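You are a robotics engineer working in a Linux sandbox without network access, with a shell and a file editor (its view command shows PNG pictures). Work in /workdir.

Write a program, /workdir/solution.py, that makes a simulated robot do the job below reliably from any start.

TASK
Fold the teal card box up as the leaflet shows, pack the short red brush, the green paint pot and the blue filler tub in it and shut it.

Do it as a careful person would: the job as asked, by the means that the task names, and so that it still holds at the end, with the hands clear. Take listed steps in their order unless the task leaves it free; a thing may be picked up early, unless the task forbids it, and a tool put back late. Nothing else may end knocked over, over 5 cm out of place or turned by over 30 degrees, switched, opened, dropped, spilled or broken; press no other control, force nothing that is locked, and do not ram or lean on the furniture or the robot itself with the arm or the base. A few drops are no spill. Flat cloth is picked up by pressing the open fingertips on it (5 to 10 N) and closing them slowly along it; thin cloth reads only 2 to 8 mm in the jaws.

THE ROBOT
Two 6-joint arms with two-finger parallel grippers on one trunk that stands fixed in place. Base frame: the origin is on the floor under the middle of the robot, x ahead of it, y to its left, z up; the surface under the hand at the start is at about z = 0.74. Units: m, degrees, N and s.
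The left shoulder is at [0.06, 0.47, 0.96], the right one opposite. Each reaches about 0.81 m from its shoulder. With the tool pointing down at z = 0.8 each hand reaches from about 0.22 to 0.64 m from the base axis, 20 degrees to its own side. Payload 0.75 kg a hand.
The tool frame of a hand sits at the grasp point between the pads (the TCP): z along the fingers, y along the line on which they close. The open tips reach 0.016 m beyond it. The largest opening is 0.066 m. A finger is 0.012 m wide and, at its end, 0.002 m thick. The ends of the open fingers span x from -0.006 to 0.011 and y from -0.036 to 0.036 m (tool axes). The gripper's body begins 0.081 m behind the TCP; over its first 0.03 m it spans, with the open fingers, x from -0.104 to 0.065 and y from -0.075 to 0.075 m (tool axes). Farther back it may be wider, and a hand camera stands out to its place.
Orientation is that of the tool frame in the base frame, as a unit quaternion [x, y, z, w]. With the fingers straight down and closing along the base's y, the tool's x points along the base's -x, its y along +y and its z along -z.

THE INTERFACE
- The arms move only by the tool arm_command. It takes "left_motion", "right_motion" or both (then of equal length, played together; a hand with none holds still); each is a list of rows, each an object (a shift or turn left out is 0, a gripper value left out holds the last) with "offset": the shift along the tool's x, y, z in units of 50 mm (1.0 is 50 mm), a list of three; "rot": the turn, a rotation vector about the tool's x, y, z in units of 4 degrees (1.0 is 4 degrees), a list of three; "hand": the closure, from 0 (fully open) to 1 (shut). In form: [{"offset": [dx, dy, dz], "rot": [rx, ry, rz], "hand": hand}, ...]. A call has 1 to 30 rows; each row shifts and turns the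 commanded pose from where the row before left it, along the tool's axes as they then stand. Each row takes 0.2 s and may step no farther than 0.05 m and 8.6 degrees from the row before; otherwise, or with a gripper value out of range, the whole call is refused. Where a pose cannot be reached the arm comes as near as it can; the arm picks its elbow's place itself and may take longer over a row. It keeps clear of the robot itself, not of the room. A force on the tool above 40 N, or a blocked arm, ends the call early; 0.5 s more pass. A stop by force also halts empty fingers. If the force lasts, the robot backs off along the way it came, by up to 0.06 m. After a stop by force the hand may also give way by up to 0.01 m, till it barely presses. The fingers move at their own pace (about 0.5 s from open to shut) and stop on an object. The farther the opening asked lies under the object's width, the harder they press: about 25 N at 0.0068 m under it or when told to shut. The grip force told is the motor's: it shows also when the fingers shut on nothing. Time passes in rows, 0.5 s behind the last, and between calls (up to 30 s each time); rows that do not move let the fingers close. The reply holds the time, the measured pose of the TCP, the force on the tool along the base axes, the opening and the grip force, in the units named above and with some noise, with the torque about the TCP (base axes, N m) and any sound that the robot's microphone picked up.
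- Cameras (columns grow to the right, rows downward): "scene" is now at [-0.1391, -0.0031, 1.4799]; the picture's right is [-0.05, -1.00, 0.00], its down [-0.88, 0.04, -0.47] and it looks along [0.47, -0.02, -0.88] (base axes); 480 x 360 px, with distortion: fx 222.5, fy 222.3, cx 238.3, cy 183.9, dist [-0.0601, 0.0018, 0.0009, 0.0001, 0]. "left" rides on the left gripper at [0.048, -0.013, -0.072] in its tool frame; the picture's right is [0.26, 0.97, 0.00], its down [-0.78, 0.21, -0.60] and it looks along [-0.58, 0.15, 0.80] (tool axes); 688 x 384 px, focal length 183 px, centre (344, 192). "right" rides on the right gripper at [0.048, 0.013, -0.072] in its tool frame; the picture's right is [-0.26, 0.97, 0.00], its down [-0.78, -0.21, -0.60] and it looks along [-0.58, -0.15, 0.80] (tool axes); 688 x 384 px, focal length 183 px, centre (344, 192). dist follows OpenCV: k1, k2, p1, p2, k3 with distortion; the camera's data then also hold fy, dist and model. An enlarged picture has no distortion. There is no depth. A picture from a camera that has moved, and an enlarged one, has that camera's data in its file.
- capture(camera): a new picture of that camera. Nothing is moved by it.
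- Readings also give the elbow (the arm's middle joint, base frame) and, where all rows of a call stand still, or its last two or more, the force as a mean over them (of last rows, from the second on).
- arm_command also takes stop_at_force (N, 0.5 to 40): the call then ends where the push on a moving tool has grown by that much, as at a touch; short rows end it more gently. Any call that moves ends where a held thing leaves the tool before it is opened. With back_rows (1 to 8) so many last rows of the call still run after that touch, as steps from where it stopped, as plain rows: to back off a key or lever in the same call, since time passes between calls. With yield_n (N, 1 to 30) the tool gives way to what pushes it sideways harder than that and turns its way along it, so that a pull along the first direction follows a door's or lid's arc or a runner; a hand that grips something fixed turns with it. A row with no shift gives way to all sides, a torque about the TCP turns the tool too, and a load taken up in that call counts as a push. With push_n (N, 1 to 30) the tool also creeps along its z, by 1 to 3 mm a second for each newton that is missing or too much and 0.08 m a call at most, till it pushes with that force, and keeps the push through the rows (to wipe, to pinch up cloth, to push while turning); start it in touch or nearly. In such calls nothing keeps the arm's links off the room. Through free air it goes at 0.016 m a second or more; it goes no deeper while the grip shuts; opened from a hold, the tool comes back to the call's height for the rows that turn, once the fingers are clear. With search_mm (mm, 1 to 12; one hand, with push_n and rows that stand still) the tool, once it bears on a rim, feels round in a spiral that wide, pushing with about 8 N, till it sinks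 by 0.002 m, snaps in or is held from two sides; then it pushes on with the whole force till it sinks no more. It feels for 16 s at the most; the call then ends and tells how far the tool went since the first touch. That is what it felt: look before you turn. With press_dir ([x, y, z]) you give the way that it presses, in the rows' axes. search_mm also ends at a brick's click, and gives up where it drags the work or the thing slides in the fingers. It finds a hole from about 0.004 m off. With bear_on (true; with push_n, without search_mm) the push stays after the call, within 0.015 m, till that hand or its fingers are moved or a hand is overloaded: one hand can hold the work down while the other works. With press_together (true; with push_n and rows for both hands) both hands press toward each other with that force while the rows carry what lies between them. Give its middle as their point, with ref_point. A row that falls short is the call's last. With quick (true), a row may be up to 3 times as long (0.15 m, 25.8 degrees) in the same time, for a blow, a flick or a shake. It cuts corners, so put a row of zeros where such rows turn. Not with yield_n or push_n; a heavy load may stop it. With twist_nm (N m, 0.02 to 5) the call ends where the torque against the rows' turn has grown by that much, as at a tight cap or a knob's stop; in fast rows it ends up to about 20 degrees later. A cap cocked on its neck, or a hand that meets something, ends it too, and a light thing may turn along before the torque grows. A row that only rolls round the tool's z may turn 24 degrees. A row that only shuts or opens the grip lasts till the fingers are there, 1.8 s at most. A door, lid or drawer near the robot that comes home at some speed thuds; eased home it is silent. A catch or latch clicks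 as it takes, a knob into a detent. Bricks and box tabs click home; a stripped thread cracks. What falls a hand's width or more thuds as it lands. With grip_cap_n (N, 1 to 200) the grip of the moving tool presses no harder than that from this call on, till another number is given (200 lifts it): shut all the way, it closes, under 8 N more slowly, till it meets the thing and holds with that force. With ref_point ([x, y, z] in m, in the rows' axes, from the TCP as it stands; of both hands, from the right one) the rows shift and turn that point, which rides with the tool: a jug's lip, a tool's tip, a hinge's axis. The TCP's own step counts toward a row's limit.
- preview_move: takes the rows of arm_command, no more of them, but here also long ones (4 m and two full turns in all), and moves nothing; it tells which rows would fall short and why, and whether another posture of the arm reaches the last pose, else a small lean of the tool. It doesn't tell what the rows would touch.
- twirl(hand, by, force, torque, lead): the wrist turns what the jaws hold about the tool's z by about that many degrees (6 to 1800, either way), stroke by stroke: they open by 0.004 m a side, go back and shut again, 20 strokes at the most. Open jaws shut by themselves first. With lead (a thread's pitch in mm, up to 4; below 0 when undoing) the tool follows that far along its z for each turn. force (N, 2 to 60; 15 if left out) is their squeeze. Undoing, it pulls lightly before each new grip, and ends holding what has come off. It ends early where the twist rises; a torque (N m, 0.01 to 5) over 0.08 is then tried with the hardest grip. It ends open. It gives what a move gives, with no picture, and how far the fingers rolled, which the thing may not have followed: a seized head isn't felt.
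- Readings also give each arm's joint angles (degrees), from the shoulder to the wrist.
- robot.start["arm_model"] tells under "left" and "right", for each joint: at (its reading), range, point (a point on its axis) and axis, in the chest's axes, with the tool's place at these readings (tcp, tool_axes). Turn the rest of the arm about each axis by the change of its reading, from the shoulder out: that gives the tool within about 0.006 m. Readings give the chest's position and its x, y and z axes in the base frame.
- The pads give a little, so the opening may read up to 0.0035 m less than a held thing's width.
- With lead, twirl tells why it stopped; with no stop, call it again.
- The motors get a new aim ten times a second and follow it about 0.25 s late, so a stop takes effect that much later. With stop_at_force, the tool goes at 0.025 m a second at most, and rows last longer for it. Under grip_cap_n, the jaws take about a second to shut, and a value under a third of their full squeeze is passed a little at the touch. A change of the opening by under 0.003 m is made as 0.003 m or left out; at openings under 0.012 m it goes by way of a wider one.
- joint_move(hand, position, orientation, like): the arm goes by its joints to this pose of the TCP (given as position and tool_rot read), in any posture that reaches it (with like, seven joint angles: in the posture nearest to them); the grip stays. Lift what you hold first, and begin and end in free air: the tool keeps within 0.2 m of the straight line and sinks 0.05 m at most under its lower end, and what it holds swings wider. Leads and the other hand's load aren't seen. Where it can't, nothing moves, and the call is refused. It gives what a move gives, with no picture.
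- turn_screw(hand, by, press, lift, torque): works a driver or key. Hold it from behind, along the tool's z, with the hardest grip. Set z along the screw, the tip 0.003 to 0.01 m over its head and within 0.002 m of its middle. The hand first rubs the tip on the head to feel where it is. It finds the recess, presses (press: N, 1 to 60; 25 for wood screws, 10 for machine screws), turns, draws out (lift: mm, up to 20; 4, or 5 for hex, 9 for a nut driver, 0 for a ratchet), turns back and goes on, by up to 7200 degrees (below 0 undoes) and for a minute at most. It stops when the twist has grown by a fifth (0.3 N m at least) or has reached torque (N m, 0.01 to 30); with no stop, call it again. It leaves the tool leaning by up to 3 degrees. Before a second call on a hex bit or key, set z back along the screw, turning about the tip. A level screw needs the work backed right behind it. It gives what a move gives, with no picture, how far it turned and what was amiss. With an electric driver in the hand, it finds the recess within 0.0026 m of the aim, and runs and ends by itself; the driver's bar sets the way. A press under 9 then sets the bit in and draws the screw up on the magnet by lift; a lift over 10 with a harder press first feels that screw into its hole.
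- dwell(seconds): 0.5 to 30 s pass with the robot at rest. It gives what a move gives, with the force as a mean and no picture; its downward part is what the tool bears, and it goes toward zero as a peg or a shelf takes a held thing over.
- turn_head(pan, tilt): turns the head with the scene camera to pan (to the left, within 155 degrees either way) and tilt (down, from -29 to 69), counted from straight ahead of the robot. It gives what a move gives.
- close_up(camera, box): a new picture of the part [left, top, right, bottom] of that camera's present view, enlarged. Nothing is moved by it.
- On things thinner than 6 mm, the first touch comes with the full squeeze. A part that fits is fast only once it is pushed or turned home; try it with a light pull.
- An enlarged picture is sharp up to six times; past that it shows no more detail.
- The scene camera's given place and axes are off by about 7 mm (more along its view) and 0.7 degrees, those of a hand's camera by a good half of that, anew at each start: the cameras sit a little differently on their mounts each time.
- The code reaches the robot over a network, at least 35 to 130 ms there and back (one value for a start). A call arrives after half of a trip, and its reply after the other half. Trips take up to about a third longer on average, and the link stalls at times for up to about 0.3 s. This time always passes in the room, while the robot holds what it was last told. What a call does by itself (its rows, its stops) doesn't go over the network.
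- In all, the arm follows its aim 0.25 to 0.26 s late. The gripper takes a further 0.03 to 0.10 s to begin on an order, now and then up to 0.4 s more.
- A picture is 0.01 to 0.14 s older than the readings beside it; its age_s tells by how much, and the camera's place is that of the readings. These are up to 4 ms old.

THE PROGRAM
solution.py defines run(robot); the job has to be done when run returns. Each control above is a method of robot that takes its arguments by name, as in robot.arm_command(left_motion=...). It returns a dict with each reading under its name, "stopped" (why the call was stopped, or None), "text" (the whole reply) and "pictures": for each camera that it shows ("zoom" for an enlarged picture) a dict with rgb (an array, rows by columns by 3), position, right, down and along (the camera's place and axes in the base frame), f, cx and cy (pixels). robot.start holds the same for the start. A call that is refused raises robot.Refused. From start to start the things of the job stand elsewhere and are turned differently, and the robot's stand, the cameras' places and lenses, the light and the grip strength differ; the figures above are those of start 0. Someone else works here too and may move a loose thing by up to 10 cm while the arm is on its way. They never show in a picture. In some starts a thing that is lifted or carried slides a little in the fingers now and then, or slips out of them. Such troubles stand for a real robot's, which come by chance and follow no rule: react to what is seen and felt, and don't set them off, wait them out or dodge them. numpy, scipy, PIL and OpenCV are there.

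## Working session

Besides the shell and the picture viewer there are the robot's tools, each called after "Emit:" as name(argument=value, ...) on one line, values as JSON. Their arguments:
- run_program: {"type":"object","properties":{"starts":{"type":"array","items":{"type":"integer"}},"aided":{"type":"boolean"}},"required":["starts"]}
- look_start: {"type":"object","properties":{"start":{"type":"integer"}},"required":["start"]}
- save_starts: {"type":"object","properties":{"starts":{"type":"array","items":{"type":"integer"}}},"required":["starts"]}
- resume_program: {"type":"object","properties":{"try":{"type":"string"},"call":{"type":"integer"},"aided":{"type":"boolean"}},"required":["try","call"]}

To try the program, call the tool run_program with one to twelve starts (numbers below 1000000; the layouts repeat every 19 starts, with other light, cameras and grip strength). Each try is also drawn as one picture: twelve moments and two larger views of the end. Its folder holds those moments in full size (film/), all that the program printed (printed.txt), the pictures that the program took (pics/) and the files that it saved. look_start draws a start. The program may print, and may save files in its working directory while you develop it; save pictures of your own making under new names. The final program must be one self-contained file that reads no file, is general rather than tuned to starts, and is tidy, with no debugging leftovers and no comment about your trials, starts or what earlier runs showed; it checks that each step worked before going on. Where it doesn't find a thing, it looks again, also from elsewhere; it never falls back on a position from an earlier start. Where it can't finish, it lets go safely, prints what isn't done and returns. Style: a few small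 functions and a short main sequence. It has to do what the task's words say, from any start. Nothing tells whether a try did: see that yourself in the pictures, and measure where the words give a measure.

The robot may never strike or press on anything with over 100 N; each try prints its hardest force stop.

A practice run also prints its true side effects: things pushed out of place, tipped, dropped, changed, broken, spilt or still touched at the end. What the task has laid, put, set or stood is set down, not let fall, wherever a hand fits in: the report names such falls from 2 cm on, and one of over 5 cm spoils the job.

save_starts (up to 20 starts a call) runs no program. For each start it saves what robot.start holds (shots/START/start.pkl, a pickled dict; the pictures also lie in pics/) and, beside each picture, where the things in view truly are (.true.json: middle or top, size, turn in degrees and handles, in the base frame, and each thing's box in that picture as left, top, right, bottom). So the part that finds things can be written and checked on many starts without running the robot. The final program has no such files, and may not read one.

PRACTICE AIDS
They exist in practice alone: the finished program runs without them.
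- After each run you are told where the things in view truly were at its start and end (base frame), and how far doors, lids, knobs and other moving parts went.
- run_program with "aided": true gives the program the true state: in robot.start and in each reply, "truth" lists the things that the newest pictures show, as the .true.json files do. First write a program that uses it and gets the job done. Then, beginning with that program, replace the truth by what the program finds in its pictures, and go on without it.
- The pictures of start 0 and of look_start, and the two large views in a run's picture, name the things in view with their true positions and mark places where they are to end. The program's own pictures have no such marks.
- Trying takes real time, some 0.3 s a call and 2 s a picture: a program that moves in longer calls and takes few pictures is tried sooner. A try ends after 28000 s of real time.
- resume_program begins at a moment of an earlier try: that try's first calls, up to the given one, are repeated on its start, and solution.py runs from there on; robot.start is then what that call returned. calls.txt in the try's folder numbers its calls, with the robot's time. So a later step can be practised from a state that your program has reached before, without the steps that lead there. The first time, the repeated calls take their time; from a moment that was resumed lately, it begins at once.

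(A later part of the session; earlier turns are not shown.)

```bash
cd /workdir && cat src/f_ops.py src/x_dev.py
```

```text
# ---------------------------------------------------------------- hand movements

class Fork:
    """Poses of an open hand astride a crease, given by one fingertip in the crease's frame."""

    def __init__(self, H, camera, tilt=0, finger=1):
        self.H, self.tilt, self.finger = H, tilt, finger
        self.outer = np.sign(H[:3, 1] @ camera)

    def at(self, x, z, lean, gap, fx=0, fz=0):
        tip = np.array([0, self.finger * self.outer * gap / 2, 0])
        floor = (2 + (gap + 2) * (self.finger < 0)) * sin(lean) + 5 * sin(self.tilt) - 0.4
        hand = pose((x, 0, max(z, floor)), turn(Y, lean) @ turn(X, -self.outer * self.tilt)) @ aim(0, -Z, self.outer * X)
        return Step(self.H @ hand @ pose(-tip), gap, self.H[:3, :3] @ (fx, 0, fz), tip)

    def on_edge(self, length, angle, lean, gap, inward=0, along=0, overlap=0):
        """The fingertip at the edge of a panel bent by an angle, or past the edge by an overlap."""
        R = turn(-Y, angle)
        x, _, z = R @ (length, 0, -CARD / 2) - turn(-Y, max(angle, 90 - lean)) @ X * overlap
        fx, _, fz = R @ (-inward, 0, along)
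        return self.at(x, z, lean, gap, fx, fz)

    def angle_of(self, arm):
        x, _, z = apply(inv(self.H) @ arm.T, (0, self.finger * self.outer * arm.gap / 2, 0))
        return heading((x, z)) + np.degrees(CARD / 2 / np.hypot(x, z))


class Holder:
    """A hand that pins the box to the table."""

    def __init__(self, arm, T, force):
        self.arm, self.T, self.force = arm, T, force
        if force:
            arm.follow([Step(P) for P in line(arm.goal, T, 5)] + [self.step(share) for share in np.linspace(0, 1, 5)])

    def step(self, share=1):
        return Step(self.T, None, -share * self.force * Z)

    def against(self, arm, steps):
        """Hold against the other hand's sideways push while it takes its steps."""
        def counter(step):
            push = -0.7 * step.force * [1, 1, 0]
            lever = (apply(step.T, step.at) - self.T[:3, 3]) * [1, 1, 0]
            return Step(self.T, None, push - self.force * Z, twist=np.cross(lever, push))
        play({arm: steps, self.arm: [counter(step) for step in steps]})

    def drag(self, shift):
        path = line(self.T, pose(shift) @ self.T, 10)
        self.T, pull = path[-1], 0.45 * self.force * unit(shift)
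        self.arm.follow([Step(T, None, pull - self.force * Z) for T in path + path[-1:] * 2] + [self.step()] * 2)

    def leave(self):
        self.arm.follow([self.step(share) for share in (0.6, 0.3, 0)] + [Step(raised(self.T, h)) for h in (3, 10, 25)])


class Job:
    def pin(self, arm, u, v, tilt, force=22, gap=40):
        lean = (0, -arm.side * sin(tilt), -cos(tilt))
        T = self.box.T @ aim((u, v, CARD + 5 * sin(tilt)), lean, arm.side * X)
        arm.travel(raised(T, 20), gap)
        return Holder(arm, T, force)

    def grip_wall(self, arm, name, camera, inset=0, radius=26, along=0, tilt=0):
        x, _, z = turn(-Y, self.box.angle[name]) @ (radius, 0, inset)
        T = Fork(self.box.crease(name) @ pose(along * Y), camera, tilt).at(x, z, 0, 0).T
        arm.travel(raised(T, 62 - radius), 30)
        arm.follow([Step(P) for P in line(arm.goal, T, 10)] + [Step(T, 0)] * 3)
        self.rep('gripped', arm, name)  #dev
        return Holder(arm, T, 0)

    def grip_front(self, arm):
        holder = self.grip_wall(arm, 'front wall', -X, 3.3, 20)
        holder.force = 8
        return holder

    def let_go(self, holder):
        arm = holder.arm
        arm.follow([holder.step(0)] + [Step(holder.T, 30)] * 3 + [Step(holder.T @ pose(-h * Z)) for h in (10, 25, 45)])

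    def slide(self, holder, to):
        T = to @ inv(self.box.T) @ holder.T
        holder.arm.follow([holder.step(0)] + [Step(P) for P in line(holder.T, T, 12, 3)] + [Step(T)] * 2)
        holder.T, self.box.T = T, to

    def break_in(self, holder, arm, fork, name, length, push, top=32, lean=8, gap=62):
        """Lift a flat panel a little by friction: the fingertip pushes on its edge and carries it up."""
        clear = length + 5
        arm.travel(fork.at(clear, 25, lean, gap).T, gap)
        arm.follow([fork.at(clear, z, lean, gap, 0, -down) for z, down in keyed((20, 0), (4, 4, 0), (1, 0, 1), (2, 0, 3))])
        holder.against(arm, [fork.at(x, 0, lean, gap, -inward, -down) for x, inward, down in
                             keyed((clear, 0, 3), (4, length, 5, 3), (4, length, push, 1))])
        self.rep('touch', arm, name)  #dev
        lift = 250 / length
        holder.against(arm, [fork.on_edge(length, angle, lean, gap, push * inward, lift * along) for angle, inward, along in
                             keyed((2, 1, 0.6), (5, 16, 1, 1), (4, top, 0.9, 0.6), (5, top, 0.9, 0.6))])
        self.rep('up', arm, name)  #dev
        holder.against(arm, [fork.on_edge(r, top, lean, gap, push * inward) for r, inward in
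                             keyed((length, 0.5), (2, length + 2, 0), (2, clear / cos(top) + 2, 0))])
        self.rep('off', arm, name)  #dev

    def get_under(self, holder, arm, fork, length, lean, gap, push):
        """Bring the fingertip down beside a panel that stands a little off the table, and push it under the edge."""
        arm.go(fork.at(length + 7, 6, lean, gap).T, gap=gap, step=8)
        holder.against(arm, [fork.at(x, 0, lean, gap, -inward, -down) for x, inward, down in
                             keyed((length + 7, 0, 1), (2, length + 6, 0, 2), (4, length - 3, push, 1))])

    def sweep(self, holder, arm, fork, name, length, top, overlap=12, lean=20, hold=10):
        """Fold a panel over with a fingertip behind it, and hold it there while the crease sets."""
        self.get_under(holder, arm, fork, length, 8, 60, 6)
        self.rep('under', arm, name)  #dev
        path = keyed((12, 8, 60, 7, 2, 6), (4, 30, 8, 60, 4, 4, overlap), (4, 55, 10, 50, 2, 4, overlap),
                     (5, 85, 14, 36, 0, 4.5, overlap), (10, top, lean, 24, 0, 6, overlap))
        holder.against(arm, [fork.on_edge(length, *key) for key in path])
        self.rep(f'top {fork.angle_of(arm):.0f}', arm, name)  #dev
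        more = np.clip(top - fork.angle_of(arm), -8, 15)
        holder.against(arm, [fork.on_edge(length, top + more, lean, 24, 0, 6, overlap)] * 2)
        self.rep(f'top {fork.angle_of(arm):.0f}', arm, name)  #dev
        self.snap('top')  #dev
        self.robot.dwell(seconds=hold)
        self.rep('held', arm, name)  #dev
        holder.against(arm, [fork.on_edge(length, a, lean, 24, 0, along, overlap) for a, along in keyed((top, 5), (7, 0.55 * top, 0))])
        self.rep('rest', arm, name)  #dev
        self.box.angle[name] = 0.665 * (top - 11)

    def slip_under(self, grip, arm, fork, length, tipping):
        """Tip the box by the wall that is gripped, and put a fingertip under the edge that rises."""
        level = self.box.T
        arm.travel(fork.at(length + 14, 3, 40, 62).T, 62)
        self.slide(grip, level @ tipping)
        self.rep('tipped', grip.arm)  #dev
        self.snap('tipped', (0, 60, 20), 70)  #dev
        arm.follow([fork.at(x, 3, 40, 62) for x in np.linspace(length + 14, length - 8, 6)])
        self.slide(grip, level)
        self.rep('under', arm)  #dev
        self.snap('under', (0, 60, 20), 70)  #dev

    def stand_up(self, holder, arm, fork, name, length, hold, top=90, rest=38):
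        """Raise a wall by the far edge of the panels that hang on it, pushing lightly so that they stay straight."""
        rows, lift = int(length / 25) + 2, 250 / length
        path = keyed((700 / length, 40, 1, 0.5 * lift, 12), (rows, 25, 40, 0.7 * lift, lift, 12),
                     (rows, 50, 40, 0, 0.7 * lift, 12), (rows + 3, top, 25, 0, lift, 24))
        for part in (path[:rows + 1], path[rows + 1:2 * rows + 1], path[2 * rows + 1:]):
            holder.against(arm, [fork.on_edge(length, angle, lean, 62, *rest) for angle, lean, *rest in part])
            self.rep('stand', arm)  #dev
        self.snap('stand', (0, 0, 60), 80)  #dev
        self.robot.dwell(seconds=hold)
        self.rep('held', arm)  #dev
        holder.against(arm, [fork.on_edge(length, angle, 25, 62, 0, along, overlap) for angle, along, overlap in
                             keyed((top, lift, 24), (rows, rest, 0, 10), (3, rest, 0, -12), (2, rest + 4, 0, -25))])
        self.rep('rest', arm)  #dev
        self.box.angle[name] = 42

    def carry_by_wall(self, arm, name, camera, to):
        grip = self.grip_wall(arm, name, camera)
        self.slide(grip, to)
        self.let_go(grip)

    def fold_ear(self, holder, arm, name, radius, top=143):
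        """Push an ear round its upright crease with one fingertip, low down so that its wall stays upright."""
        fork = Fork(self.box.crease(PANELS[name][0]), arm.side * Y, 15)
        hinge = apply(self.box.crease(name), (0, 0, 0)) * [1, 1, 0] + (TABLE + 11) * Z
        inward, forward = -fork.H[:3, 0], self.box.crease(name)[:3, 0]
        hand = fork.at(0, 0, 4, 0).T[:3, :3]
        finger = np.array([(a * (5 + 0.3 * s), b * fork.outer * (2 + 0.38 * s), -s)
                           for a in (1, -1) for b in (0, 1) for s in (0, 28)]) @ hand.T

        def behind(angle, gap, clear, force):
            along, normal = forward * cos(angle) + inward * sin(angle), inward * cos(angle) - forward * sin(angle)
            tip = hinge + min(radius, radius + 0.47 * angle) * along - normal * ((finger @ normal).max() + CARD / 2 + clear)
            at = fork.outer * gap / 2 * Y
            return Step(pose(tip, hand) @ pose(-at), gap, force * normal, at)
        arm.travel(behind(-55, 62, 2, 0).T, 62)
        arm.follow([behind(*key) for key in keyed((-55, 62, 2, 0), (5, -10, 62, 0, 0.5), (6, 40, 44, 0, 1.2))])
        self.rep('40', arm, name, PANELS[name][0])  #dev
        arm.follow([behind(*key) for key in keyed((40, 44, 0, 1.2), (6, 90, 30, 0, 1), (7, top, 24, 0, 1.5))])
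        self.rep('top', arm, name, PANELS[name][0])  #dev
        self.snap('ear')  #dev
        self.robot.dwell(seconds=7)
        self.rep('held', arm, name, PANELS[name][0])  #dev
        arm.follow([behind(*key) for key in keyed((top, 24, 0, 1), (7, 75, 24, 3, 0))])
        arm.go(raised(arm.goal, 45))
        self.rep('rest', arm, name, PANELS[name][0])  #dev
        self.box.angle[name] = 0.665 * (top - 11)

    def roll_front(self, holder, arm):
        """Stand the front wall up and roll its inner wall over the ears, one finger leading and one backing the wall."""
        fork = Fork(self.box.crease('front wall'), -X, finger=-1)

        def behind(r, angle, gap, force):
            R = turn(-Y, angle)
            (x, _, z), (fx, _, fz) = R @ (r, 0, -CARD / 2 - 2), R @ Z * force
            return fork.at(x, z, 20, gap, fx, fz)

        def rolled(bend, lean, force):
            R = turn(-Y, 90 + bend)
            x, _, z = 45.3 * Z + turn(-Y, min(bend / 2, 70)) @ Z * 6.7 + R @ (36, 0, -CARD / 2 - 2 * max(cos(bend), 0))
            gap = (2 - x) / cos(lean) if bend >= 90 else 60 - bend * 0.2
            fx, _, fz = R @ Z * force
            return fork.at(x, z, lean, gap, fx * (bend < 90), fz)
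        arm.go(raised(arm.goal, 30), fork.at(88, 115, 20, 30).T, fork.at(88, 56, 20, 30).T, gap=30)
        holder.against(arm, [behind(*key) for key in keyed((92, 38, 30, 0), (4, 88, 55, 40, 0.5), (7, 88, 90, 60, 2.5))])
        self.rep('upright', arm)  #dev
        self.snap('upright')  #dev
        holder.against(arm, [rolled(*key) for key in keyed((0, 20, 4), (7, 45, 20, 6), (7, 90, 20, 5), (7, 135, 6, 5))[1:]])
        self.rep('roll 135', arm, *FRONT)  #dev

        def closing(x, z, lean, down=0, shut=False):
            gap = (1.6 - x) * cos(lean) - (47 - z) * sin(lean)
            step = fork.at(x, z, lean, gap, 0, -down)
            step.gap = 0 if shut else gap
            return step
        holder.against(arm, [closing(*key) for key in keyed((-35, 17, 6, 5), (5, -29, 6, -11, 6), (2, -27, 6, -11, 6))[1:]])
        self.rep('low', arm, *FRONT)  #dev
        holder.against(arm, [closing(*key) for key in keyed((-27, 6, -11, 6), (4, -17, 6, -7, 4), (4, -7, 6, 2, 4))[1:]]
                       + [closing(-7, 6, 2, 4, True)] * 3)
        self.rep('squeezed', arm, *FRONT)  #dev
        for _ in range(3):
            if arm.gap > 9.5:
                arm.follow([closing(-7, 6, 4, 4, True)] * 8)
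                self.rep('squeezed', arm, *FRONT)  #dev
        for a, b in ((0, -5), (-5, -10), (-10, -15), (-15, -20), (-20, 0)):
            arm.follow([closing(-7, 6, lean, 12, True) for lean in np.linspace(a, b, 4)])
            self.rep(f'lean {b}', arm, *FRONT)  #dev
        self.box.angle.update({'front wall': 90, 'wall top': 90, 'inner wall': 90})

    def astride(self, arm, wall, lid, reach, u, down=0, squeeze=0):
        """One fingertip on the lid, u from its middle, and the other lower down beside the wing on that side."""
        out, tilt = -arm.side, (-4 if arm.side > 0 else np.interp(wall + lid, (90, 155), (50, 38)))
        top = self.box.T @ pose((0, -86.5, CARD / 2), turn(X, 180 - wall)) @ pose(45 * Y, turn(X, -lid))
        slant, lean = turn(X, wall + lid + tilt - 180), turn(Y, out * 22)
        R = lean @ slant if arm.side > 0 else slant @ lean
        hand = pose((out * u, reach, CARD / 2 + 5 * abs(slant[1, 2])), R) @ aim(0, -Z, X) @ pose(out * 33 * Y)
        return Step(top @ hand, 66, top[:3, :3] @ (-out * squeeze, 0, -down), out * 33 * Y * np.sign(squeeze - 0.1))

    def shut(self, holder):
        L, R = self.L, self.R
        start = self.box.angle['back wall'] - 12
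        first = self.astride(R, start, 0, 190, 52)
        R.travel(first.T, 66, height=150)
        holder.against(R, [self.astride(R, *key) for key in keyed((start, 0, 190, 52, 0), (3, start, 0, 150, 52, 0),
                                                                  (5, 60, 0, 145, 52, 0.5), (6, 90, 0, 130, 52, 1.5))])
        self.rep('upright', R)  #dev
        holder.against(R, [self.astride(R, 90, *key) for key in keyed((0, 130, 52, 1.5), (7, 34, 100, 52, 2.5))])
        self.rep('34', R)  #dev
        self.let_go(holder)
        self.box.T = self.box.T if DRY else true_box(self.robot.truth, self.robot.fresh).T  #dev
        ready = self.astride(L, 90, 31, 100, 54).T
        L.go(pose((0, 90, 20)) @ L.goal)
        L.travel(pose((0, 160, 60)) @ ready, 66, height=200)
        L.go(pose((0, -5, 60)) @ ready, ready)
        self.rep('beside', L)  #dev
        self.snap('beside', (0, 0, 60), 80)  #dev

        def both(*keys):
            play({arm: [self.astride(arm, 90, lid, 100, *rest) for lid, *rest in keyed(*keys)] for arm in (L, R)})
        both((34, 53, 1, 0), (2, 35, 44, 1, 0), (8, 38, 18, 1, 11), (1, 38, 18, 1, 11))
        self.rep('squeezed', R)  #dev
        self.rep('squeezed', L)  #dev
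        self.snap('squeezed', (0, 0, 60), 80)  #dev
        if not DRY and true_box(self.robot.truth).angle['near wing'] < 85: return  #dev
        self.box.T = self.box.T if DRY else true_box(self.robot.truth, self.robot.fresh).T  #dev
        both((38, 18, 1, 11), (6, 62, 18, 2, 9))
        self.rep('64', R)  #dev
        self.rep('64', L)  #dev
        both((62, 18, 2, 9), (4, 64, 36, 2, 0))
        self.rep('in', R)  #dev
        self.snap('in', (0, 0, 60), 80)  #dev
        self.box.T = self.box.T if DRY else true_box(self.robot.truth, self.robot.fresh).T  #dev
        L.go(pose((-10, 0, 70)) @ L.goal, pose((-10, 160, 90)) @ L.goal)

        def press(*keys):
            R.follow([self.astride(R, 90, lid, 100, *rest) for lid, *rest in keyed(*keys)])
        for a, b in ((64, 74), (74, 80), (80, 90)):
            press((a, 36, 4), (3, b, 36, 4))
            self.rep(f'lid {b}', R)  #dev
        self.robot.dwell(seconds=8)
        self.rep('held', R)  #dev
        press((90, 36, 4), (3, 90, 38, 0), (4, 82, 42, 0))
        self.rep('eased', R)  #dev
        R.go(pose((0, -60, 60)) @ R.goal)
        self.rep('free', R)  #dev
        for _ in range(2):  #dev
            self.robot.dwell(seconds=15)  #dev
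            self.snap('later', (0, 0, 40), 60)  #dev
            self.rep('later', R)  #dev


FRONT = ('front wall', 'wall top', 'inner wall', 'far front ear', 'near front ear', 'far side', 'near side')
# ================= dev helpers
import pickle, base64, zlib
np.set_printoptions(precision=1,suppress=True,linewidth=200)
OUT=[]
def print(*a): OUT.append(' '.join(f'{x:.1f}' if isinstance(x,float) else str(x) for x in a)+'\n')
class Rec:
    def __init__(s,robot): s.r=robot; s.start=robot.start; s.Refused=robot.Refused; s.log=[]; s.truth={t['name']:t for t in robot.start.get('truth',[])}; s.fresh=list(s.truth); s.n=0; s.tag=''; s.time=0
    def __getattr__(s,f):
        def g(**k):
            r=getattr(s.r,f)(**k); s.n+=1; s.time=r.get('time_s',s.time)
            if r.get('truth'): s.truth.update({t['name']:t for t in r['truth']}); s.fresh=[t['name'] for t in r['truth']]
            d={a:b for a,b in r.items() if a!='pictures'}; d['pictures']={c:{a:b for a,b in p.items() if a!='rgb'} for c,p in r.get('pictures',{}).items()}; d['tag']=s.tag
            s.log.append((s.n,f,k,d))
            if r.get('stopped'): print('STOPPED',s.n,r['stopped'])
            extra=[l for l in r.get('text','').split('\n') if l and not l.startswith(('left_','right_','time_s','chest','head pan')) and 'joints allow' not in l and 'stops so far' not in l]
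            if extra and f not in('capture','close_up'): print('TEXT',s.n,' '.join(extra)[:300])
            return r
        return g
TRUE={n:'teal card box '+n.replace('far','left').replace('near','right').replace('wing','lid wing').replace('flap','lid flap') for n in list(PANELS)[1:]}
SHORT=dict(zip(list(PANELS)[1:],'F T I B L FL fS fF fB fW nS nF nB nW'.split()))
MARKS={'side':((86.5,0),(109.1,0)),'front ear':((109.8,83.4),(109,112)),'back ear':((109.8,-83),(109,-108.5)),'wing':((81.8,-213.3),(99.3,-216)),'front wall':((0,86.6),(0,109.5)),'wall top':((0,131.8),(0,135.3)),'inner wall':((0,138.5),(0,160.7)),'back wall':((0,-86.5),(0,-109.1)),'lid':((0,-131.4),(0,-213))}
def true_box(truth,fresh=None,flat=True):
    b=Box(np.eye(4)); P=[[0,0,1.4]]; Q=[truth['teal card box']['centre']]
    for n,t in TRUE.items():
        if t in truth: b.angle[n]=truth[t]['now']
    if fresh and TRUE['back wall'] not in fresh and TRUE['lid'] in fresh:
        t=truth['teal card box']; p=apply(inv(on_table(*np.array(t['centre'][:2])*1000,t['yaw']+180)),np.array(truth[TRUE['lid']]['centre'])*1000); b.angle['back wall']=heading((-86.5-p[1],p[2]-1.4))-0.65*b.angle['lid']
    for n,t in TRUE.items():
        m=MARKS.get(n.replace('far ','').replace('near ',''))
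        if m and t in (fresh or truth) and ('wing' not in n or b.angle['back wall']<1) and all(TRUE[p] in (fresh or truth) for p in [PANELS[n][0]] if p!='base'):
            for (u,v),key in zip(m,('pivot','centre')): P.append(apply(b.panel(n),(u*(-1 if 'near' in n else 1),v,1.4))); Q.append(truth[t][key])
    P,Q=np.array(P),np.array(Q)*1000
    if len(P)<4:
        t=truth['teal card box']; b.T=on_table(Q[0,0],Q[0,1],t['yaw']+180); return b
    U,_,V=np.linalg.svd((Q-Q.mean(0)).T@(P-P.mean(0))); R=U@np.diag([1,1,np.linalg.det(U@V)])@V
    b.T=pose(Q.mean(0)-R@P.mean(0),R)
    if flat: b.T=on_table(b.T[0,3],b.T[1,3],heading(R[:,0]))
    return b
def est_force(a):
    qc=a.solve(a.command,a.q)[0]; sag,play=a.slack(a.q); F,p,ax=a.chain(a.q); w=1/(play*STIFFNESS)
    return np.linalg.lstsq(np.cross(ax,F[:3,3]-p)/1000*w[:,None],STIFFNESS*(qc+sag-a.q-play*a.lead)*w,rcond=None)[0]
class Dev(Job):
    def __init__(s,robot):
        s.robot=Rec(robot)
        if RESUME:
            st=pickle.loads(zlib.decompress(base64.b64decode(RESUME))); s.robot.n=st['n']; s.robot.truth={**st['truth'],**s.robot.truth}; s.stage=st['stage']
            s.L,s.R=Arm.__new__(Arm),Arm.__new__(Arm)
            for a,k in ((s.L,'L'),(s.R,'R')): a.__dict__.update(st[k]); a.robot=s.robot
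            s.scene=Picture.__new__(Picture); s.scene.__dict__.update(st['scene']); s.look()
        else: s.L=Arm(s.robot,'left'); s.R=Arm(s.robot,'right'); s.stage=None
    def mark(s,stage):
        s.robot.dwell(seconds=0.5); s.stage=stage
        st=dict(n=s.robot.n,truth=s.robot.truth,stage=stage,scene={k:getattr(s.scene,k) for k in ('T','f','c','k')},**{k:{x:y for x,y in a.__dict__.items() if x!='robot'} for a,k in ((s.L,'L'),(s.R,'R'))})
        pickle.dump(st,open(f'ck_{stage}.pkl','wb')); print('== MARK',stage,'call',s.robot.n,'t',s.robot.time)
    def held(s,arm,force): h=Holder(arm,arm.goal,0); h.force=force; return h
    def look(s): s.box=true_box(s.robot.truth,s.robot.fresh); return s.box
    def state(s,*ks):
        b=true_box(s.robot.truth,s.robot.fresh,False)
        return f"box {b.T[:3,3]-[0,0,TABLE]} {rotvec(b.T[:3,:3])} "+' '.join(f"{SHORT[n]}={a:.0f}"+('' if TRUE[n] in s.robot.fresh else '?') for n,a in b.angle.items() if (n in ks if ks else abs(a)>1))
    def rep(s,tag,a,*ks): print(f'[{s.robot.n}]',tag,s.state(*ks),'| gap',a.gap,'grip',float(a.grip),'err',s.box.T[:3,:3].T@difference(a.goal,a.T)[:3],'F',s.box.T[:3,:3].T@est_force(a))
    def snap(s,tag,P=(0,0,20),w=50):
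        s.robot.tag=tag; u,v=s.scene.pixel(apply(s.box.T,P))
        s.robot.close_up(camera='scene',box=[int(u-w),int(v-w*.75),int(u+w),int(v+w*.75)]); 0
    def setup(s):
        for a,y in ((s.L,420),(s.R,-480)): a.jump(aim([300,y,950],-Z,Y))
        s.robot.turn_head(pan=0,tilt=58)
        s.scene=Picture(s.robot.capture(camera='scene')['pictures']['scene']); B=s.look().T
        for a,sg in ((s.R,-1),(s.L,1)):
            for i,(p,tilt,yaw) in enumerate([((0,30*sg,60),(0,0),0),((40,30*sg,90),(20,0),70),((0,50*sg,90),(25,-20),-70),((0,20*sg,90),(10,20),0)]):
                T=B@pose(p,turn([-sg*tilt[0],tilt[1],0],1)@turn(Z,yaw)@aim([0,0,0],-Z,Y)[:3,:3])
                a.travel(T,66)
                if i==0 and not DRY: a.find_mount()
                if not DRY: a.calibrate(B)
            print(a.error)
            a.stand_by()
DRY=False
def run(robot):
    d=Dev(robot); robot_=robot
    try: experiment(d)
    except Exception:
        import traceback; print(traceback.format_exc()[-900:])
    finally:
        pickle.dump((d.robot.start,d.robot.log),open('log.pkl','wb'))
        open('out.txt','w').write(''.join(OUT))
```

```bash
cd /workdir && cat exp/common.py exp/f6.py exp/f9.py exp/f10.py exp/f13.py mk dry.py o v tv.py truth.py top.py
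```

```text
def item(d,name): t=d.robot.truth[name]; return np.array(t['centre'][:2])*1000,t['yaw']
def move_item(d,name,to):
    L=d.L; p,yaw=item(d,name); G=aim((*p,TABLE+10),-Z,Y); P=aim((*to,TABLE+10.5),-Z,Y)
    L.travel(raised(G,45),66); L.go(G,step=12); L.follow([Step(G,0)]*4); d.rep('grip',L,'-')
    L.travel(raised(P,10),height=50); L.go(P,step=4); L.follow([Step(P,66)]*3); L.go(raised(P,60)); print(item(d,name))
def wall(d,name,u,v,hold):
    L,R=d.L,d.R
    d.look(); h=d.pin(L,u,hold,33,gap=58); d.look(); d.rep('pinned',L,'-')
    fork=lambda tilt=8:Fork(d.look().crease(name)@pose((0,v*(1 if 'far' in name else -1),0)),-Y,tilt)
    d.break_in(h,R,fork(),name,45.2,15,58); d.snap('broken'); R.picture()
    d.sweep(h,R,fork(16 if 'far' in name else 8),name,45.2,151); R.picture(); R.go(raised(R.goal,40)); h.leave(); L.stand_by()
def experiment(d):
    L,R=d.L,d.R
    if DRY: d.setup(); d.box.T=on_table(337,-27,8)
    h=d.pin(R,0,-40,20,12,50); h.drag(on_table(322,-70)[:3,3]-d.look().T[:3,3]); h.leave(); R.stand_by(); d.rep('dragged',R,'-')
    if DRY: d.box.T=on_table(322,-70,8)
    wall(d,'far side',-15,-60,-5); d.look(); d.carry_by_wall(R,'far side',-Y,on_table(380,-70,-6)); R.stand_by()
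    wall(d,'near side',25,0,55); d.look(); d.carry_by_wall(R,'near side',-Y,on_table(355,-25,0)); d.mark('sides')
    d.look(); h=d.pin(R,0,-66,28,20); d.rep('pinned',R)
    for n in ('far front ear','near front ear'): d.look(); d.fold_ear(h,L,n,46)
    d.break_in(h,L,Fork(d.look().crease('front wall'),-X),'front wall',97,8,75); d.rep('broken',L); d.look(); d.mark('front')
    d.roll_front(h,L); L.follow([Step(L.goal,30)]*4); d.rep('open',L); L.follow([Step(L.goal,60)]*3); L.go(raised(L.goal,50)); h.leave(); R.stand_by(); d.snap('end'); d.mark('rolled')
def experiment(d):
    L,R=d.L,d.R
    if DRY: d.setup(); d.box.T=on_table(355,-25,0); d.box.angle.update({'far side':90,'near side':90})
    d.look(); h=d.pin(R,0,-66,28,20); d.rep('pinned',R)
    for n in ('far front ear','near front ear'): d.look(); d.fold_ear(h,L,n,46)
    h.leave(); d.look(); fork=Fork(d.box.crease('front wall'),-X); L.travel(fork.at(111,40,40,62).T,62)
    g=d.grip_wall(R,'near side',-Y); d.slip_under(g,L,fork,97,about((100,0,0),Y,9)); d.let_go(g); d.rep('let go',L)
    h=d.pin(R,0,-66,28,20); d.rep('pinned',L)
    d.stand_up(h,L,fork,'front wall',97,3); d.rep('broken',L); d.look(); d.mark('front')
    if d.box.angle['front wall']<30: return
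    d.roll_front(h,L); L.follow([Step(L.goal,30)]*4); d.rep('open',L); L.follow([Step(L.goal,60)]*3); L.go(raised(L.goal,50)); h.leave(); R.stand_by(); d.snap('end'); d.mark('rolled')
def experiment(d):
    L,R=d.L,d.R
    h=d.held(R,20)
    d.roll_front(h,L); d.snap('sq',(0,70,20)); h.leave(); R.jump(R.goal); d.rep('free',R)
    if d.look().angle['wall top']<78: return
    g=Holder(L,L.goal,8)
    for n in ('far back ear','near back ear'): d.look(); d.fold_ear(g,R,n,40)
    d.look(); d.slide(g,on_table(340,85)); d.let_go(g); L.jump(L.goal); R.stand_by(); d.snap('ears'); d.rep('slid',L); d.mark('backears')
def wing(d,h,name,tilt):
    R=d.R
    fork=lambda tilt:Fork(d.look().crease(name)@pose((0,-50*(1 if 'far' in name else -1),0)),-Y,tilt)
    d.break_in(h,R,fork(8),name,36.7,15,36)
    d.sweep(h,R,fork(tilt),name,36.7,92,10,14,hold=4); R.go(raised(R.goal,40))
def pack(d,name,u,v,z):
    L=d.L; p,yaw=item(d,name); yaw=(yaw+90)%180-90 if 'brush' in name else 0
    G=aim((*p,TABLE+z),-Z,turn(Z,yaw)@Y); P=d.box.T@aim((u,v,z+CARD+0.5),-Z,Y)
    L.travel(raised(G,45),66,height=70); L.go(G,step=12); L.follow([Step(G,0)]*4); d.rep('grip',L,'-'); w=L.gap
    L.travel(raised(P,8),height=z+56); L.go(P,step=4); L.follow([Step(P,min(66,w+14))]*3); L.go(raised(P,60)); print(item(d,name))
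def experiment(d):
    L,R=d.L,d.R
    if DRY: d.setup(); d.box.T=on_table(340,80,0); d.box.angle.update({n:90 for n in d.box.angle if 'side' in n or 'ear ' in n[4:] or n.endswith('ear') or n in FRONT})
    if d.stage!='packed':
        d.look(); h=d.pin(L,0,-198,31,gap=58); d.rep('pinned',L); wing(d,h,"far wing",16); R.stand_by()
        h.force=12; h.drag(on_table(372,85)[:3,3]-d.look().T[:3,3]); h.leave(); d.rep('dragged',L)
        if DRY: d.box.T=on_table(372,85)
        d.look(); h=d.pin(L,13,-198,31,gap=58); wing(d,h,'near wing',8); h.leave(); R.stand_by(); d.rep('wings',L); d.snap('wings',(0,-200,20))
        d.look(); h=d.pin(L,13,-178,30,gap=58); fork=Fork(d.look().crease('flap'),-X)
        d.break_in(h,R,fork,'flap',36.5,15,36); d.sweep(h,R,fork,'flap',36.5,166,10); R.go(raised(R.goal,40)); h.leave(); R.stand_by(); d.snap('flap',(0,-200,20))
        d.look(); g=d.grip_front(L); d.slide(g,on_table(345,10)); d.rep('slid',L); d.look()
        fork=Fork(d.box.crease('back wall'),-X)
        d.slip_under(g,R,fork,210,about((0,88,0),-X,4.5)); d.stand_up(g,R,fork,'back wall',210,8,98,55); R.stand_by(); d.let_go(g); d.look()
        pack(d,'short red brush',0,-42,4); pack(d,'blue filler tub',36,16,8); pack(d,'green paint pot',-36,16,8); L.stand_by()
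        d.snap('packed',(0,-50,50),80); d.mark('packed')
    d.look(); d.rep('back',L); g=d.grip_wall(L,'far side',-Y,0,30,46,-30); d.slide(g,on_table(345,-15)); g.force=8
    d.shut(g); d.snap('end',(0,0,40),60)
#!/usr/bin/env python3
import sys,glob,base64,zlib,pickle,py_compile
s=''.join(open(f).read() for f in sorted(glob.glob('/workdir/src/*.py')))+open('/workdir/exp/common.py').read()+open(f'/workdir/exp/{sys.argv[1]}.py').read()
r=None
if len(sys.argv)>2:
    f=sorted(glob.glob(f'/workdir/runs/{sys.argv[2]}*/ck_{sys.argv[3]}.pkl'))[-1]; b=open(f,'rb').read(); r=base64.b64encode(zlib.compress(b)).decode(); print(f.split('/')[-2],'call',pickle.loads(b)['n'])
open('/workdir/solution.py','w').write(s+f'\nRESUME={r!r}\n'); py_compile.compile('/workdir/solution.py',doraise=True)
#!/usr/bin/env python3
"""dry.py start [-v]: kinematic run of solution.py with clearance checks per call"""
import sys,pickle,numpy as np
from scipy.spatial import cKDTree
from scipy.spatial.transform import Rotation
import solution as S
from truth import truth
def cube(x,y,s,d=8):
    g=[np.linspace(a,b,max(2,int((b-a)/d)+1)) for a,b in (x,y,s)]; P=np.stack(np.meshgrid(*g,indexing='ij'),-1)
    m=np.ones(P.shape[:3],bool); m[1:-1,1:-1,1:-1]=0; return P[m]*[1,1,-1]
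def body(side): return np.vstack([cube((-25,25),(-75,75),(97,125)),cube((15,63),(-25-13*side,25-13*side),(72,115)),cube((-107,0),(-25,25),(122,170)),cube((-30,30),(-35,35),(125,240))])
BODY={1:body(1),-1:body(-1)}
def fingers(gap):
    P=[]
    for s in np.arange(0,97,4.):
        w=min(5+.3*s,25); t=min(2+.38*s,30)
        for x in np.linspace(-w,w,5):
            for y in (0,t): P+=[(x,gap/2+y,-s),(x,-gap/2-y,-s)]
    return np.array(P)
def box_cloud(box):
    out={}
    for n,(_,_,_,o) in S.PANELS.items():
        o=np.array(o,np.float32); g=np.stack(np.meshgrid(np.arange(o[:,0].min(),o[:,0].max(),5),np.arange(o[:,1].min(),o[:,1].max(),5)),-1).reshape(-1,2)
        g=np.array([p for p in g if S.cv2.pointPolygonTest(o,(float(p[0]),float(p[1])),False)>=0]+[a+(b-a)*t for a,b in zip(o,np.roll(o,1,0)) for t in np.linspace(0,1,20)])
        out[n]=np.c_[g,np.full(len(g),1.4)]
    return out
CLOUD=box_cloud(None)
class Fake:
    Refused=RuntimeError
    def __init__(s,n):
        s.start=pickle.load(open(f'shots/{n}/start.pkl','rb')); s.start['truth']=list(truth(n).values()); s.steps=[]; s.t=0; s.arms={}; s.gap={'left':66,'right':66}; s.n=0
    def reply(s):
        r={'stopped':None,'time_s':s.t,'text':''}
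        for n,a in s.arms.items():
            T=a.chain(a.aimed)[0]@S.inv(S.TIP)
            r.update({n+'_position':T[:3,3]/1000,n+'_tool_rot':Rotation.from_matrix(T[:3,:3]).as_quat(),n+'_joint angles':np.insert(a.aimed,2,0),n+'_finger_gap':s.gap[n]/1000,n+'_contact_force':[0,0,0],n+'_grip_force':0})
        return r
    def arm_command(s,**k):
        s.t+=0.7+0.2*max(len(v) for a,v in k.items() if a.endswith('motion'))
        if s.steps:
            W={}
            def low(k,v,info=''):
                if k not in W or v<W[k][0]: W[k]=(v,info)
            box=DEV[0].box; cl={n:S.apply(box.panel(n),P) for n,P in CLOUD.items()}; names=np.concatenate([[n]*len(P) for n,P in cl.items()]); tree=cKDTree(np.vstack(list(cl.values())))
            for a,T,gap,q in s.steps:
                if gap is not None: s.gap[a.name]=gap
                B=S.apply(T,BODY[a.side]); F=S.apply(T,fingers(s.gap[a.name])); o=s.arms['left' if a.name=='right' else 'right']; O=S.apply(o.goal,np.vstack([BODY[o.side],fingers(s.gap[o.name])])); A=np.vstack([B,F])
                low('hands',cKDTree(O).query(A)[0].min()); low('platform',np.maximum(A[:,0]-175,A[:,2]-833).min()); low('table',B[:,2].min()-740)
                dd,ii=tree.query(B); low('body-box',dd.min(),names[ii[dd.argmin()]])
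                low('reach',600-np.linalg.norm(T[:3,3]-216*T[:3,2]-[60,470*a.side,960])); low('J5',min(q[4],126-q[4])); low('J46',175-max(abs(q[3]),abs(q[5]))); low('maxx',600-A[A[:,2]<900,0].max(initial=0))
            lim=dict(hands=30,platform=12,table=15,reach=25,J5=20,J46=8,maxx=60); lim['body-box']=10
            bad={k:v for k,v in W.items() if v[0]<lim[k] or '-v' in sys.argv}
            import inspect
            if bad: S.print('  !!',a.name,'/'.join(f'{f.function}:{f.lineno}' for f in inspect.stack()[3:7] if f.function not in("follow","against","experiment",'run','<module>')),' '.join(f'{k}={v[0]:.0f}{v[1]}' for k,v in bad.items()),'q',q.round())
        s.steps=[]; return s.reply()
    def joint_move(s,**k): s.t+=2; return s.reply()
    def turn_head(s,**k): return s.reply()
    def dwell(s,seconds): s.t+=seconds; return s.reply()
    def capture(s,camera): return {'pictures':{camera:s.start['pictures'][camera]}}
    def close_up(s,camera,box): return {'pictures':{'zoom':s.start['pictures'][camera]}}
_as=getattr(S.Job,'astride',None)
def astride(d,arm,wall,lid,*a):
    if d.box.angle['lid']<90 or True: d.box.angle.update({'back wall':max(wall,41),'lid':lid,'far wing':60,'near wing':60,'flap':100})
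    return _as(d,arm,wall,lid,*a)
S.Job.astride=astride
DEV=[]; fake=Fake(int(sys.argv[1])); S.DRY=True; S.RESUME=None
old=S.Arm.command_for
def cf(a,step):
    r=old(a,step); fake.steps.append((a,step.T,step.gap,a.aimed)); return r
S.Arm.command_for=cf
di=S.Dev.__init__
def init(d,robot): di(d,robot); fake.arms={'left':d.L,'right':d.R}; DEV.append(d); d.box=S.true_box(d.robot.truth)
S.Dev.__init__=init; S.Dev.look=lambda d:d.box; S.Dev.rep=lambda *a:None; S.Dev.snap=lambda *a,**k:None; S.Dev.mark=lambda d,st:S.print('== mark',st,'t',fake.t)
d=S.Dev(fake)
try: S.experiment(d)
except Exception:
    import traceback; S.print(traceback.format_exc()[-700:])
print(''.join(S.OUT),'time',round(fake.t))
#!/bin/bash
cat $(ls -d runs/${1}* | tail -1)/out.txt | sed -E 's/ (F|fS|fF|nS|nF|fB|nB)=(89|90|88)\??//g; s/ T=8[01]\?? I=(98|99|100)\??//' | cut -c1-190
#!/usr/bin/env python3
# v run cols scale callnumbers/tags...
import sys,glob,os,pickle,cv2,numpy as np
def pictures(run):
    st,log=pickle.load(open(run+'/log.pkl','rb'))
    fs=sorted([f for f in glob.glob(run+'/pics/*.png') if not os.path.basename(f).startswith('000')],key=lambda f:int(os.path.basename(f).split('_')[0]))
    ls=[l for l in log if l[1] in('capture','close_up')]
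    return list(zip(ls,fs[len(fs)-len(ls):]))
def find(r): return sorted(glob.glob('runs/*'))[-1] if r=='last' else sorted(glob.glob(f'runs/{r}*'))[-1]
if __name__=='__main__':
    run=find(sys.argv[1]); cols,scale=int(sys.argv[2]),float(sys.argv[3]); sel=sys.argv[4:]; T=[]
    for (n,f,k,d),fn in pictures(run):
        cam='z' if f=='close_up' else k['camera'][0]
        if any(s in(str(n),d['tag'],d['tag']+':'+cam,cam,'all') for s in sel):
            i=cv2.imread(fn); i=cv2.resize(i,None,fx=scale,fy=scale,interpolation=cv2.INTER_AREA)
            for c,w in((0,3),((0,255,255),1)): cv2.putText(i,f"{n} {d['tag']}",(4,16),0,.5,c,w)
            T.append(i)
    h,w=max(i.shape[0] for i in T),max(i.shape[1] for i in T); T=[np.pad(i,((0,h-i.shape[0]),(0,w-i.shape[1]),(0,0))) for i in T]
    while len(T)%cols: T.append(T[0]*0)
    cv2.imwrite('pics/m.png',np.vstack([np.hstack(T[i:i+cols]) for i in range(0,len(T),cols)])); print(run,len(T))
import sys,pickle,glob,json,cv2,time,numpy as np,importlib.machinery
exec(''.join(open(f).read() for f in sorted(glob.glob('/workdir/src/*.py'))).replace('def print(*a)','def print_(*a)'))
v=importlib.machinery.SourceFileLoader('v','v').load_module()
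def shots(run):
    st,log=pickle.load(open(v.find(run)+'/log.pkl','rb')); truth={t['name']:t for t in st.get('truth',[])}; T={}
    for n,f,k,d in log:
        fresh=[t['name'] for t in d.get('truth',[])]; truth.update({t['name']:t for t in d.get('truth',[])}); T[n]=(dict(truth),fresh)
    for (n,f,k,d),fn in v.pictures(v.find(run)):
        data=dict(list(d['pictures'].values())[0]); data['rgb']=cv2.imread(fn)[...,::-1]
        yield n,f,k['camera'],d.get('tag',''),data,T[n]
def draw(pic,box,data,name='pics/m.png',s=2):
    im=cv2.resize(np.ascontiguousarray(data['rgb'][...,::-1]),None,fx=s,fy=s,interpolation=cv2.INTER_CUBIC); e=box.edges(pic.T[:3,3]); ok,f,n=teal_ends(pic,pic.T,e,2)
    for p,o in zip(pic.pixel(e[0]),ok): cv2.circle(im,tuple(((p+.5)*s).astype(int).tolist()),1,(0,0,255) if o else (0,255,255),-1)
    if name: cv2.imwrite(name,im)
    return im
import json,glob,numpy as np,pickle
def truth(i):
    d={}
    for c in ['scene','left','right']:
        for t in json.load(open(f'shots/{i}/pics/000_{c}.true.json'))['things']:
            d.setdefault(t['name'],t)
    return d
if __name__=='__main__':
  names=set()
  for i in range(19):
    d=truth(i); names|=set(d)
    s=pickle.load(open(f'shots/{i}/start.pkl','rb'))
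    b=d['teal card box']
    print(i,b['centre'],b['size'],b['yaw'],d['teal card box inside']['size'],'|',*[(n.split()[-1],d[n]['centre'][:2],d[n]['yaw']) for n in ['short red brush','green paint pot','blue filler tub','leaflet'] if n in d], s['head pan, tilt'], s['chest position'])
  print(names)
  for i in range(19):
    d=truth(i)
    print([d[n]['size'] for n in ['short red brush','green paint pot','blue filler tub','leaflet'] if n in d])
import sys,pickle,cv2,numpy as np
sys.path.insert(0,'/workdir')
exec(''.join(open(f'src/{n}.py').read() for n in ('a_geo','b_box','c_vis')))
def top(pic,s=3):
    y,x=np.meshgrid(np.arange(600,-750,-s),np.arange(720,120,-s)); p=pic.pixel(np.stack([x,y,x*0+TABLE],-1)).astype(np.float32)
    im=cv2.remap(pic.rgb,p[...,0],p[...,1],cv2.INTER_LINEAR).astype(np.uint8)[...,::-1].copy()
    for t in range(-700,601,100): cv2.line(im,((600-t)//s,0),((600-t)//s,999),(0,0,255) if t==0 else (90,90,90),1)
    for t in range(200,701,100): cv2.line(im,(0,(720-t)//s),(999,(720-t)//s),(0,0,255) if t==500 else (90,90,90),1)
    return im
if __name__=='__main__':
    T=[]
    for i in range(19):
        im=top(Picture(pickle.load(open(f'shots/{i}/start.pkl','rb'))['pictures']['scene'])); cv2.putText(im,str(i),(4,20),0,.7,(0,255,255),2); T.append(im)
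    T.append(T[0]*0)
    cv2.imwrite('pics/m.png',np.vstack([np.hstack(T[i:i+4]) for i in range(0,20,4)]))
```

```bash
cd /workdir && cat old/src_043/c_vis.py | head -120; ls runs/039_start0 runs/039_start0/pics | head -60; ls shots shots/0 shots/0/pics
```

```text
# ---------------------------------------------------------------- pictures

class Picture:
    def __init__(self, data):
        self.rgb = data['rgb'].astype(np.float32)
        self.T = pose(np.array(data['position']) * 1000,
                      orthonormal(np.array([data['right'], data['down'], data['along']]).T))
        self.f = np.array([data['f'], data.get('fy', data['f'])])
        self.c = np.array([data['cx'], data['cy']]) - 0.5
        self.k = data.get('dist', [0, 0])
        self.smooth = cv2.GaussianBlur(self.rgb, (0, 0), 0.8)
        self.teal = self.smooth[..., 1:].mean(-1) - self.smooth[..., 0]

    def pixel(self, P, T=None):
        P = apply(inv(self.T if T is None else T), P)
        x = P[..., :2] / np.maximum(P[..., 2:], 1)
        r = np.minimum((x ** 2).sum(-1, keepdims=True), 3)
        return x * (1 + self.k[0] * r + self.k[1] * r * r) * self.f + self.c

    def inside(self, p, margin=4):
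        h, w = self.teal.shape
        return (p[..., 0] > margin) & (p[..., 0] < w - 1 - margin) & (p[..., 1] > margin) & (p[..., 1] < h - 1 - margin)


def sample(image, p):
    return map_coordinates(image, [p[..., 1], p[..., 0]], order=1, mode='nearest')


HALF_OUTLINE = [
    [(0, 183.5), (29.5, 183.5), (31, 186.5), (63.5, 186.5), (65, 183.5), (81.3, 183.5), (84, 133)],
    [(89.5, 144), (120, 144), (130, 124), (130, 85), (131.7, 85), (131.7, -84.5), (130, -84.5), (130, -117),
     (120, -136), (89.5, -136)],
    [(82.2, -138), (95, -143.5), (105, -156), (118.6, -179), (118.6, -274), (82.2, -288), (82.2, -295), (77, -295),
     (65.2, -331.5), (0, -331.5)],
    [(30, 79), (65.5, 79)], [(65.5, 83.3), (30, 83.3)]]


def blank_outline():
    points, normals = [], []
    for side in (1, -1):
        for line in HALF_OUTLINE:
            line = np.array(line, float) * [side, 1]
            for a, b in zip(line[:-1], line[1:]):
                t = unit(b - a)
                for s in np.arange(3, np.linalg.norm(b - a) - 2.9, 3):
                    points.append([*(a + t * s), CARD])
                    normals.append([-side * t[1], side * t[0], 0])
    return np.array(points), np.array(normals)


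def teal_edges(pic, T, P, N, reach):
    p = pic.pixel(P, T)
    t = unit(pic.pixel(P + np.cross(N, Z), T) - p + 1e-9)
    n = np.stack([-t[:, 1], t[:, 0]], 1)
    n *= np.sign(((pic.pixel(P + N, T) - p) * n).sum(1))[:, None]
    s = np.arange(-reach - 2, reach + 2.1, 0.5)
    profile = sample(pic.teal, p[:, None] + s[:, None] * n[:, None])
    drop = (profile[:, :-4] - profile[:, 4:]) * (profile[:, :-4] > 20)
    i, k = np.arange(len(P)), drop.argmax(1).clip(1, len(s) - 6)
    a, b, c = drop[i, k - 1], drop[i, k], drop[i, k + 1]
    off = s[k + 2] + 0.25 * (a - c) / np.minimum(a - 2 * b + c, -1e-6)
    ok = pic.inside(p) & (apply(inv(T), P)[:, 2] > 30) & (b > 12) & (abs(off) < reach + 0.5)
    if reach > 5:
        ok &= sample(pic.teal, p + (off + 5)[:, None] * n) < 3
    return ok, p + off[:, None] * n, n


def locate_camera(pic, T, reaches=(30, 20, 12, 8, 5, 3, 2, 2)):
    """Pose of the camera over the flat blank and its information matrix, from a first guess T."""
    P, N = blank_outline()
    for reach in reaches:
        ok, found, n = teal_edges(pic, T, P, N, reach)
        if ok.sum() < 30:
            return None
        for _ in range(4):
            def miss(x):
                return ((pic.pixel(P[ok], T @ nudge(x)) - found[ok]) * n[ok]).sum(1)
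            r = miss(np.zeros(6))
            J = np.stack([(miss(e * 0.01) - r) / 0.01 for e in np.eye(6)], 1)
            w = 1 / (1 + (r / (reach / 5 + 0.1)) ** 2)
            A = J.T @ (J * w[:, None])
            T = T @ nudge(-np.linalg.solve(A + np.eye(6) * reach * 0.01, J.T @ (w * r)))
    return (T, A, (abs(r) < 1).sum()) if (abs(r) < 1).mean() > 0.75 else None


runs/039_start0:
calls.txt
ck_packed.pkl
film
film.png
log.pkl
out.txt
pics
printed.txt
solution.py

runs/039_start0/pics:
242_zoom.json
242_zoom.png
262_zoom.json
262_zoom.png
268_zoom.json
268_zoom.png
281_zoom.json
281_zoom.png
288_zoom.json
288_zoom.png
294_zoom.json
294_zoom.png
297_zoom.json
297_zoom.png
302_zoom.json
302_zoom.png
330_zoom.json
330_zoom.png
342_zoom.json
342_zoom.png
344_zoom.json
344_zoom.png
347_zoom.json
347_zoom.png
359_zoom.json
359_zoom.png
361_zoom.json
361_zoom.png
364_zoom.json
364_zoom.png
365_zoom.json
365_zoom.png
shots:
0
1
10
11
12
13
14
15
16
17
18
2
3
4
5
6
7
8
9

shots/0:
pics
start.pkl

shots/0/pics:
000_left.json
000_left.png
000_left.true.json
000_right.json
000_right.png
000_right.true.json
000_scene.json
000_scene.png
000_scene.true.json
```

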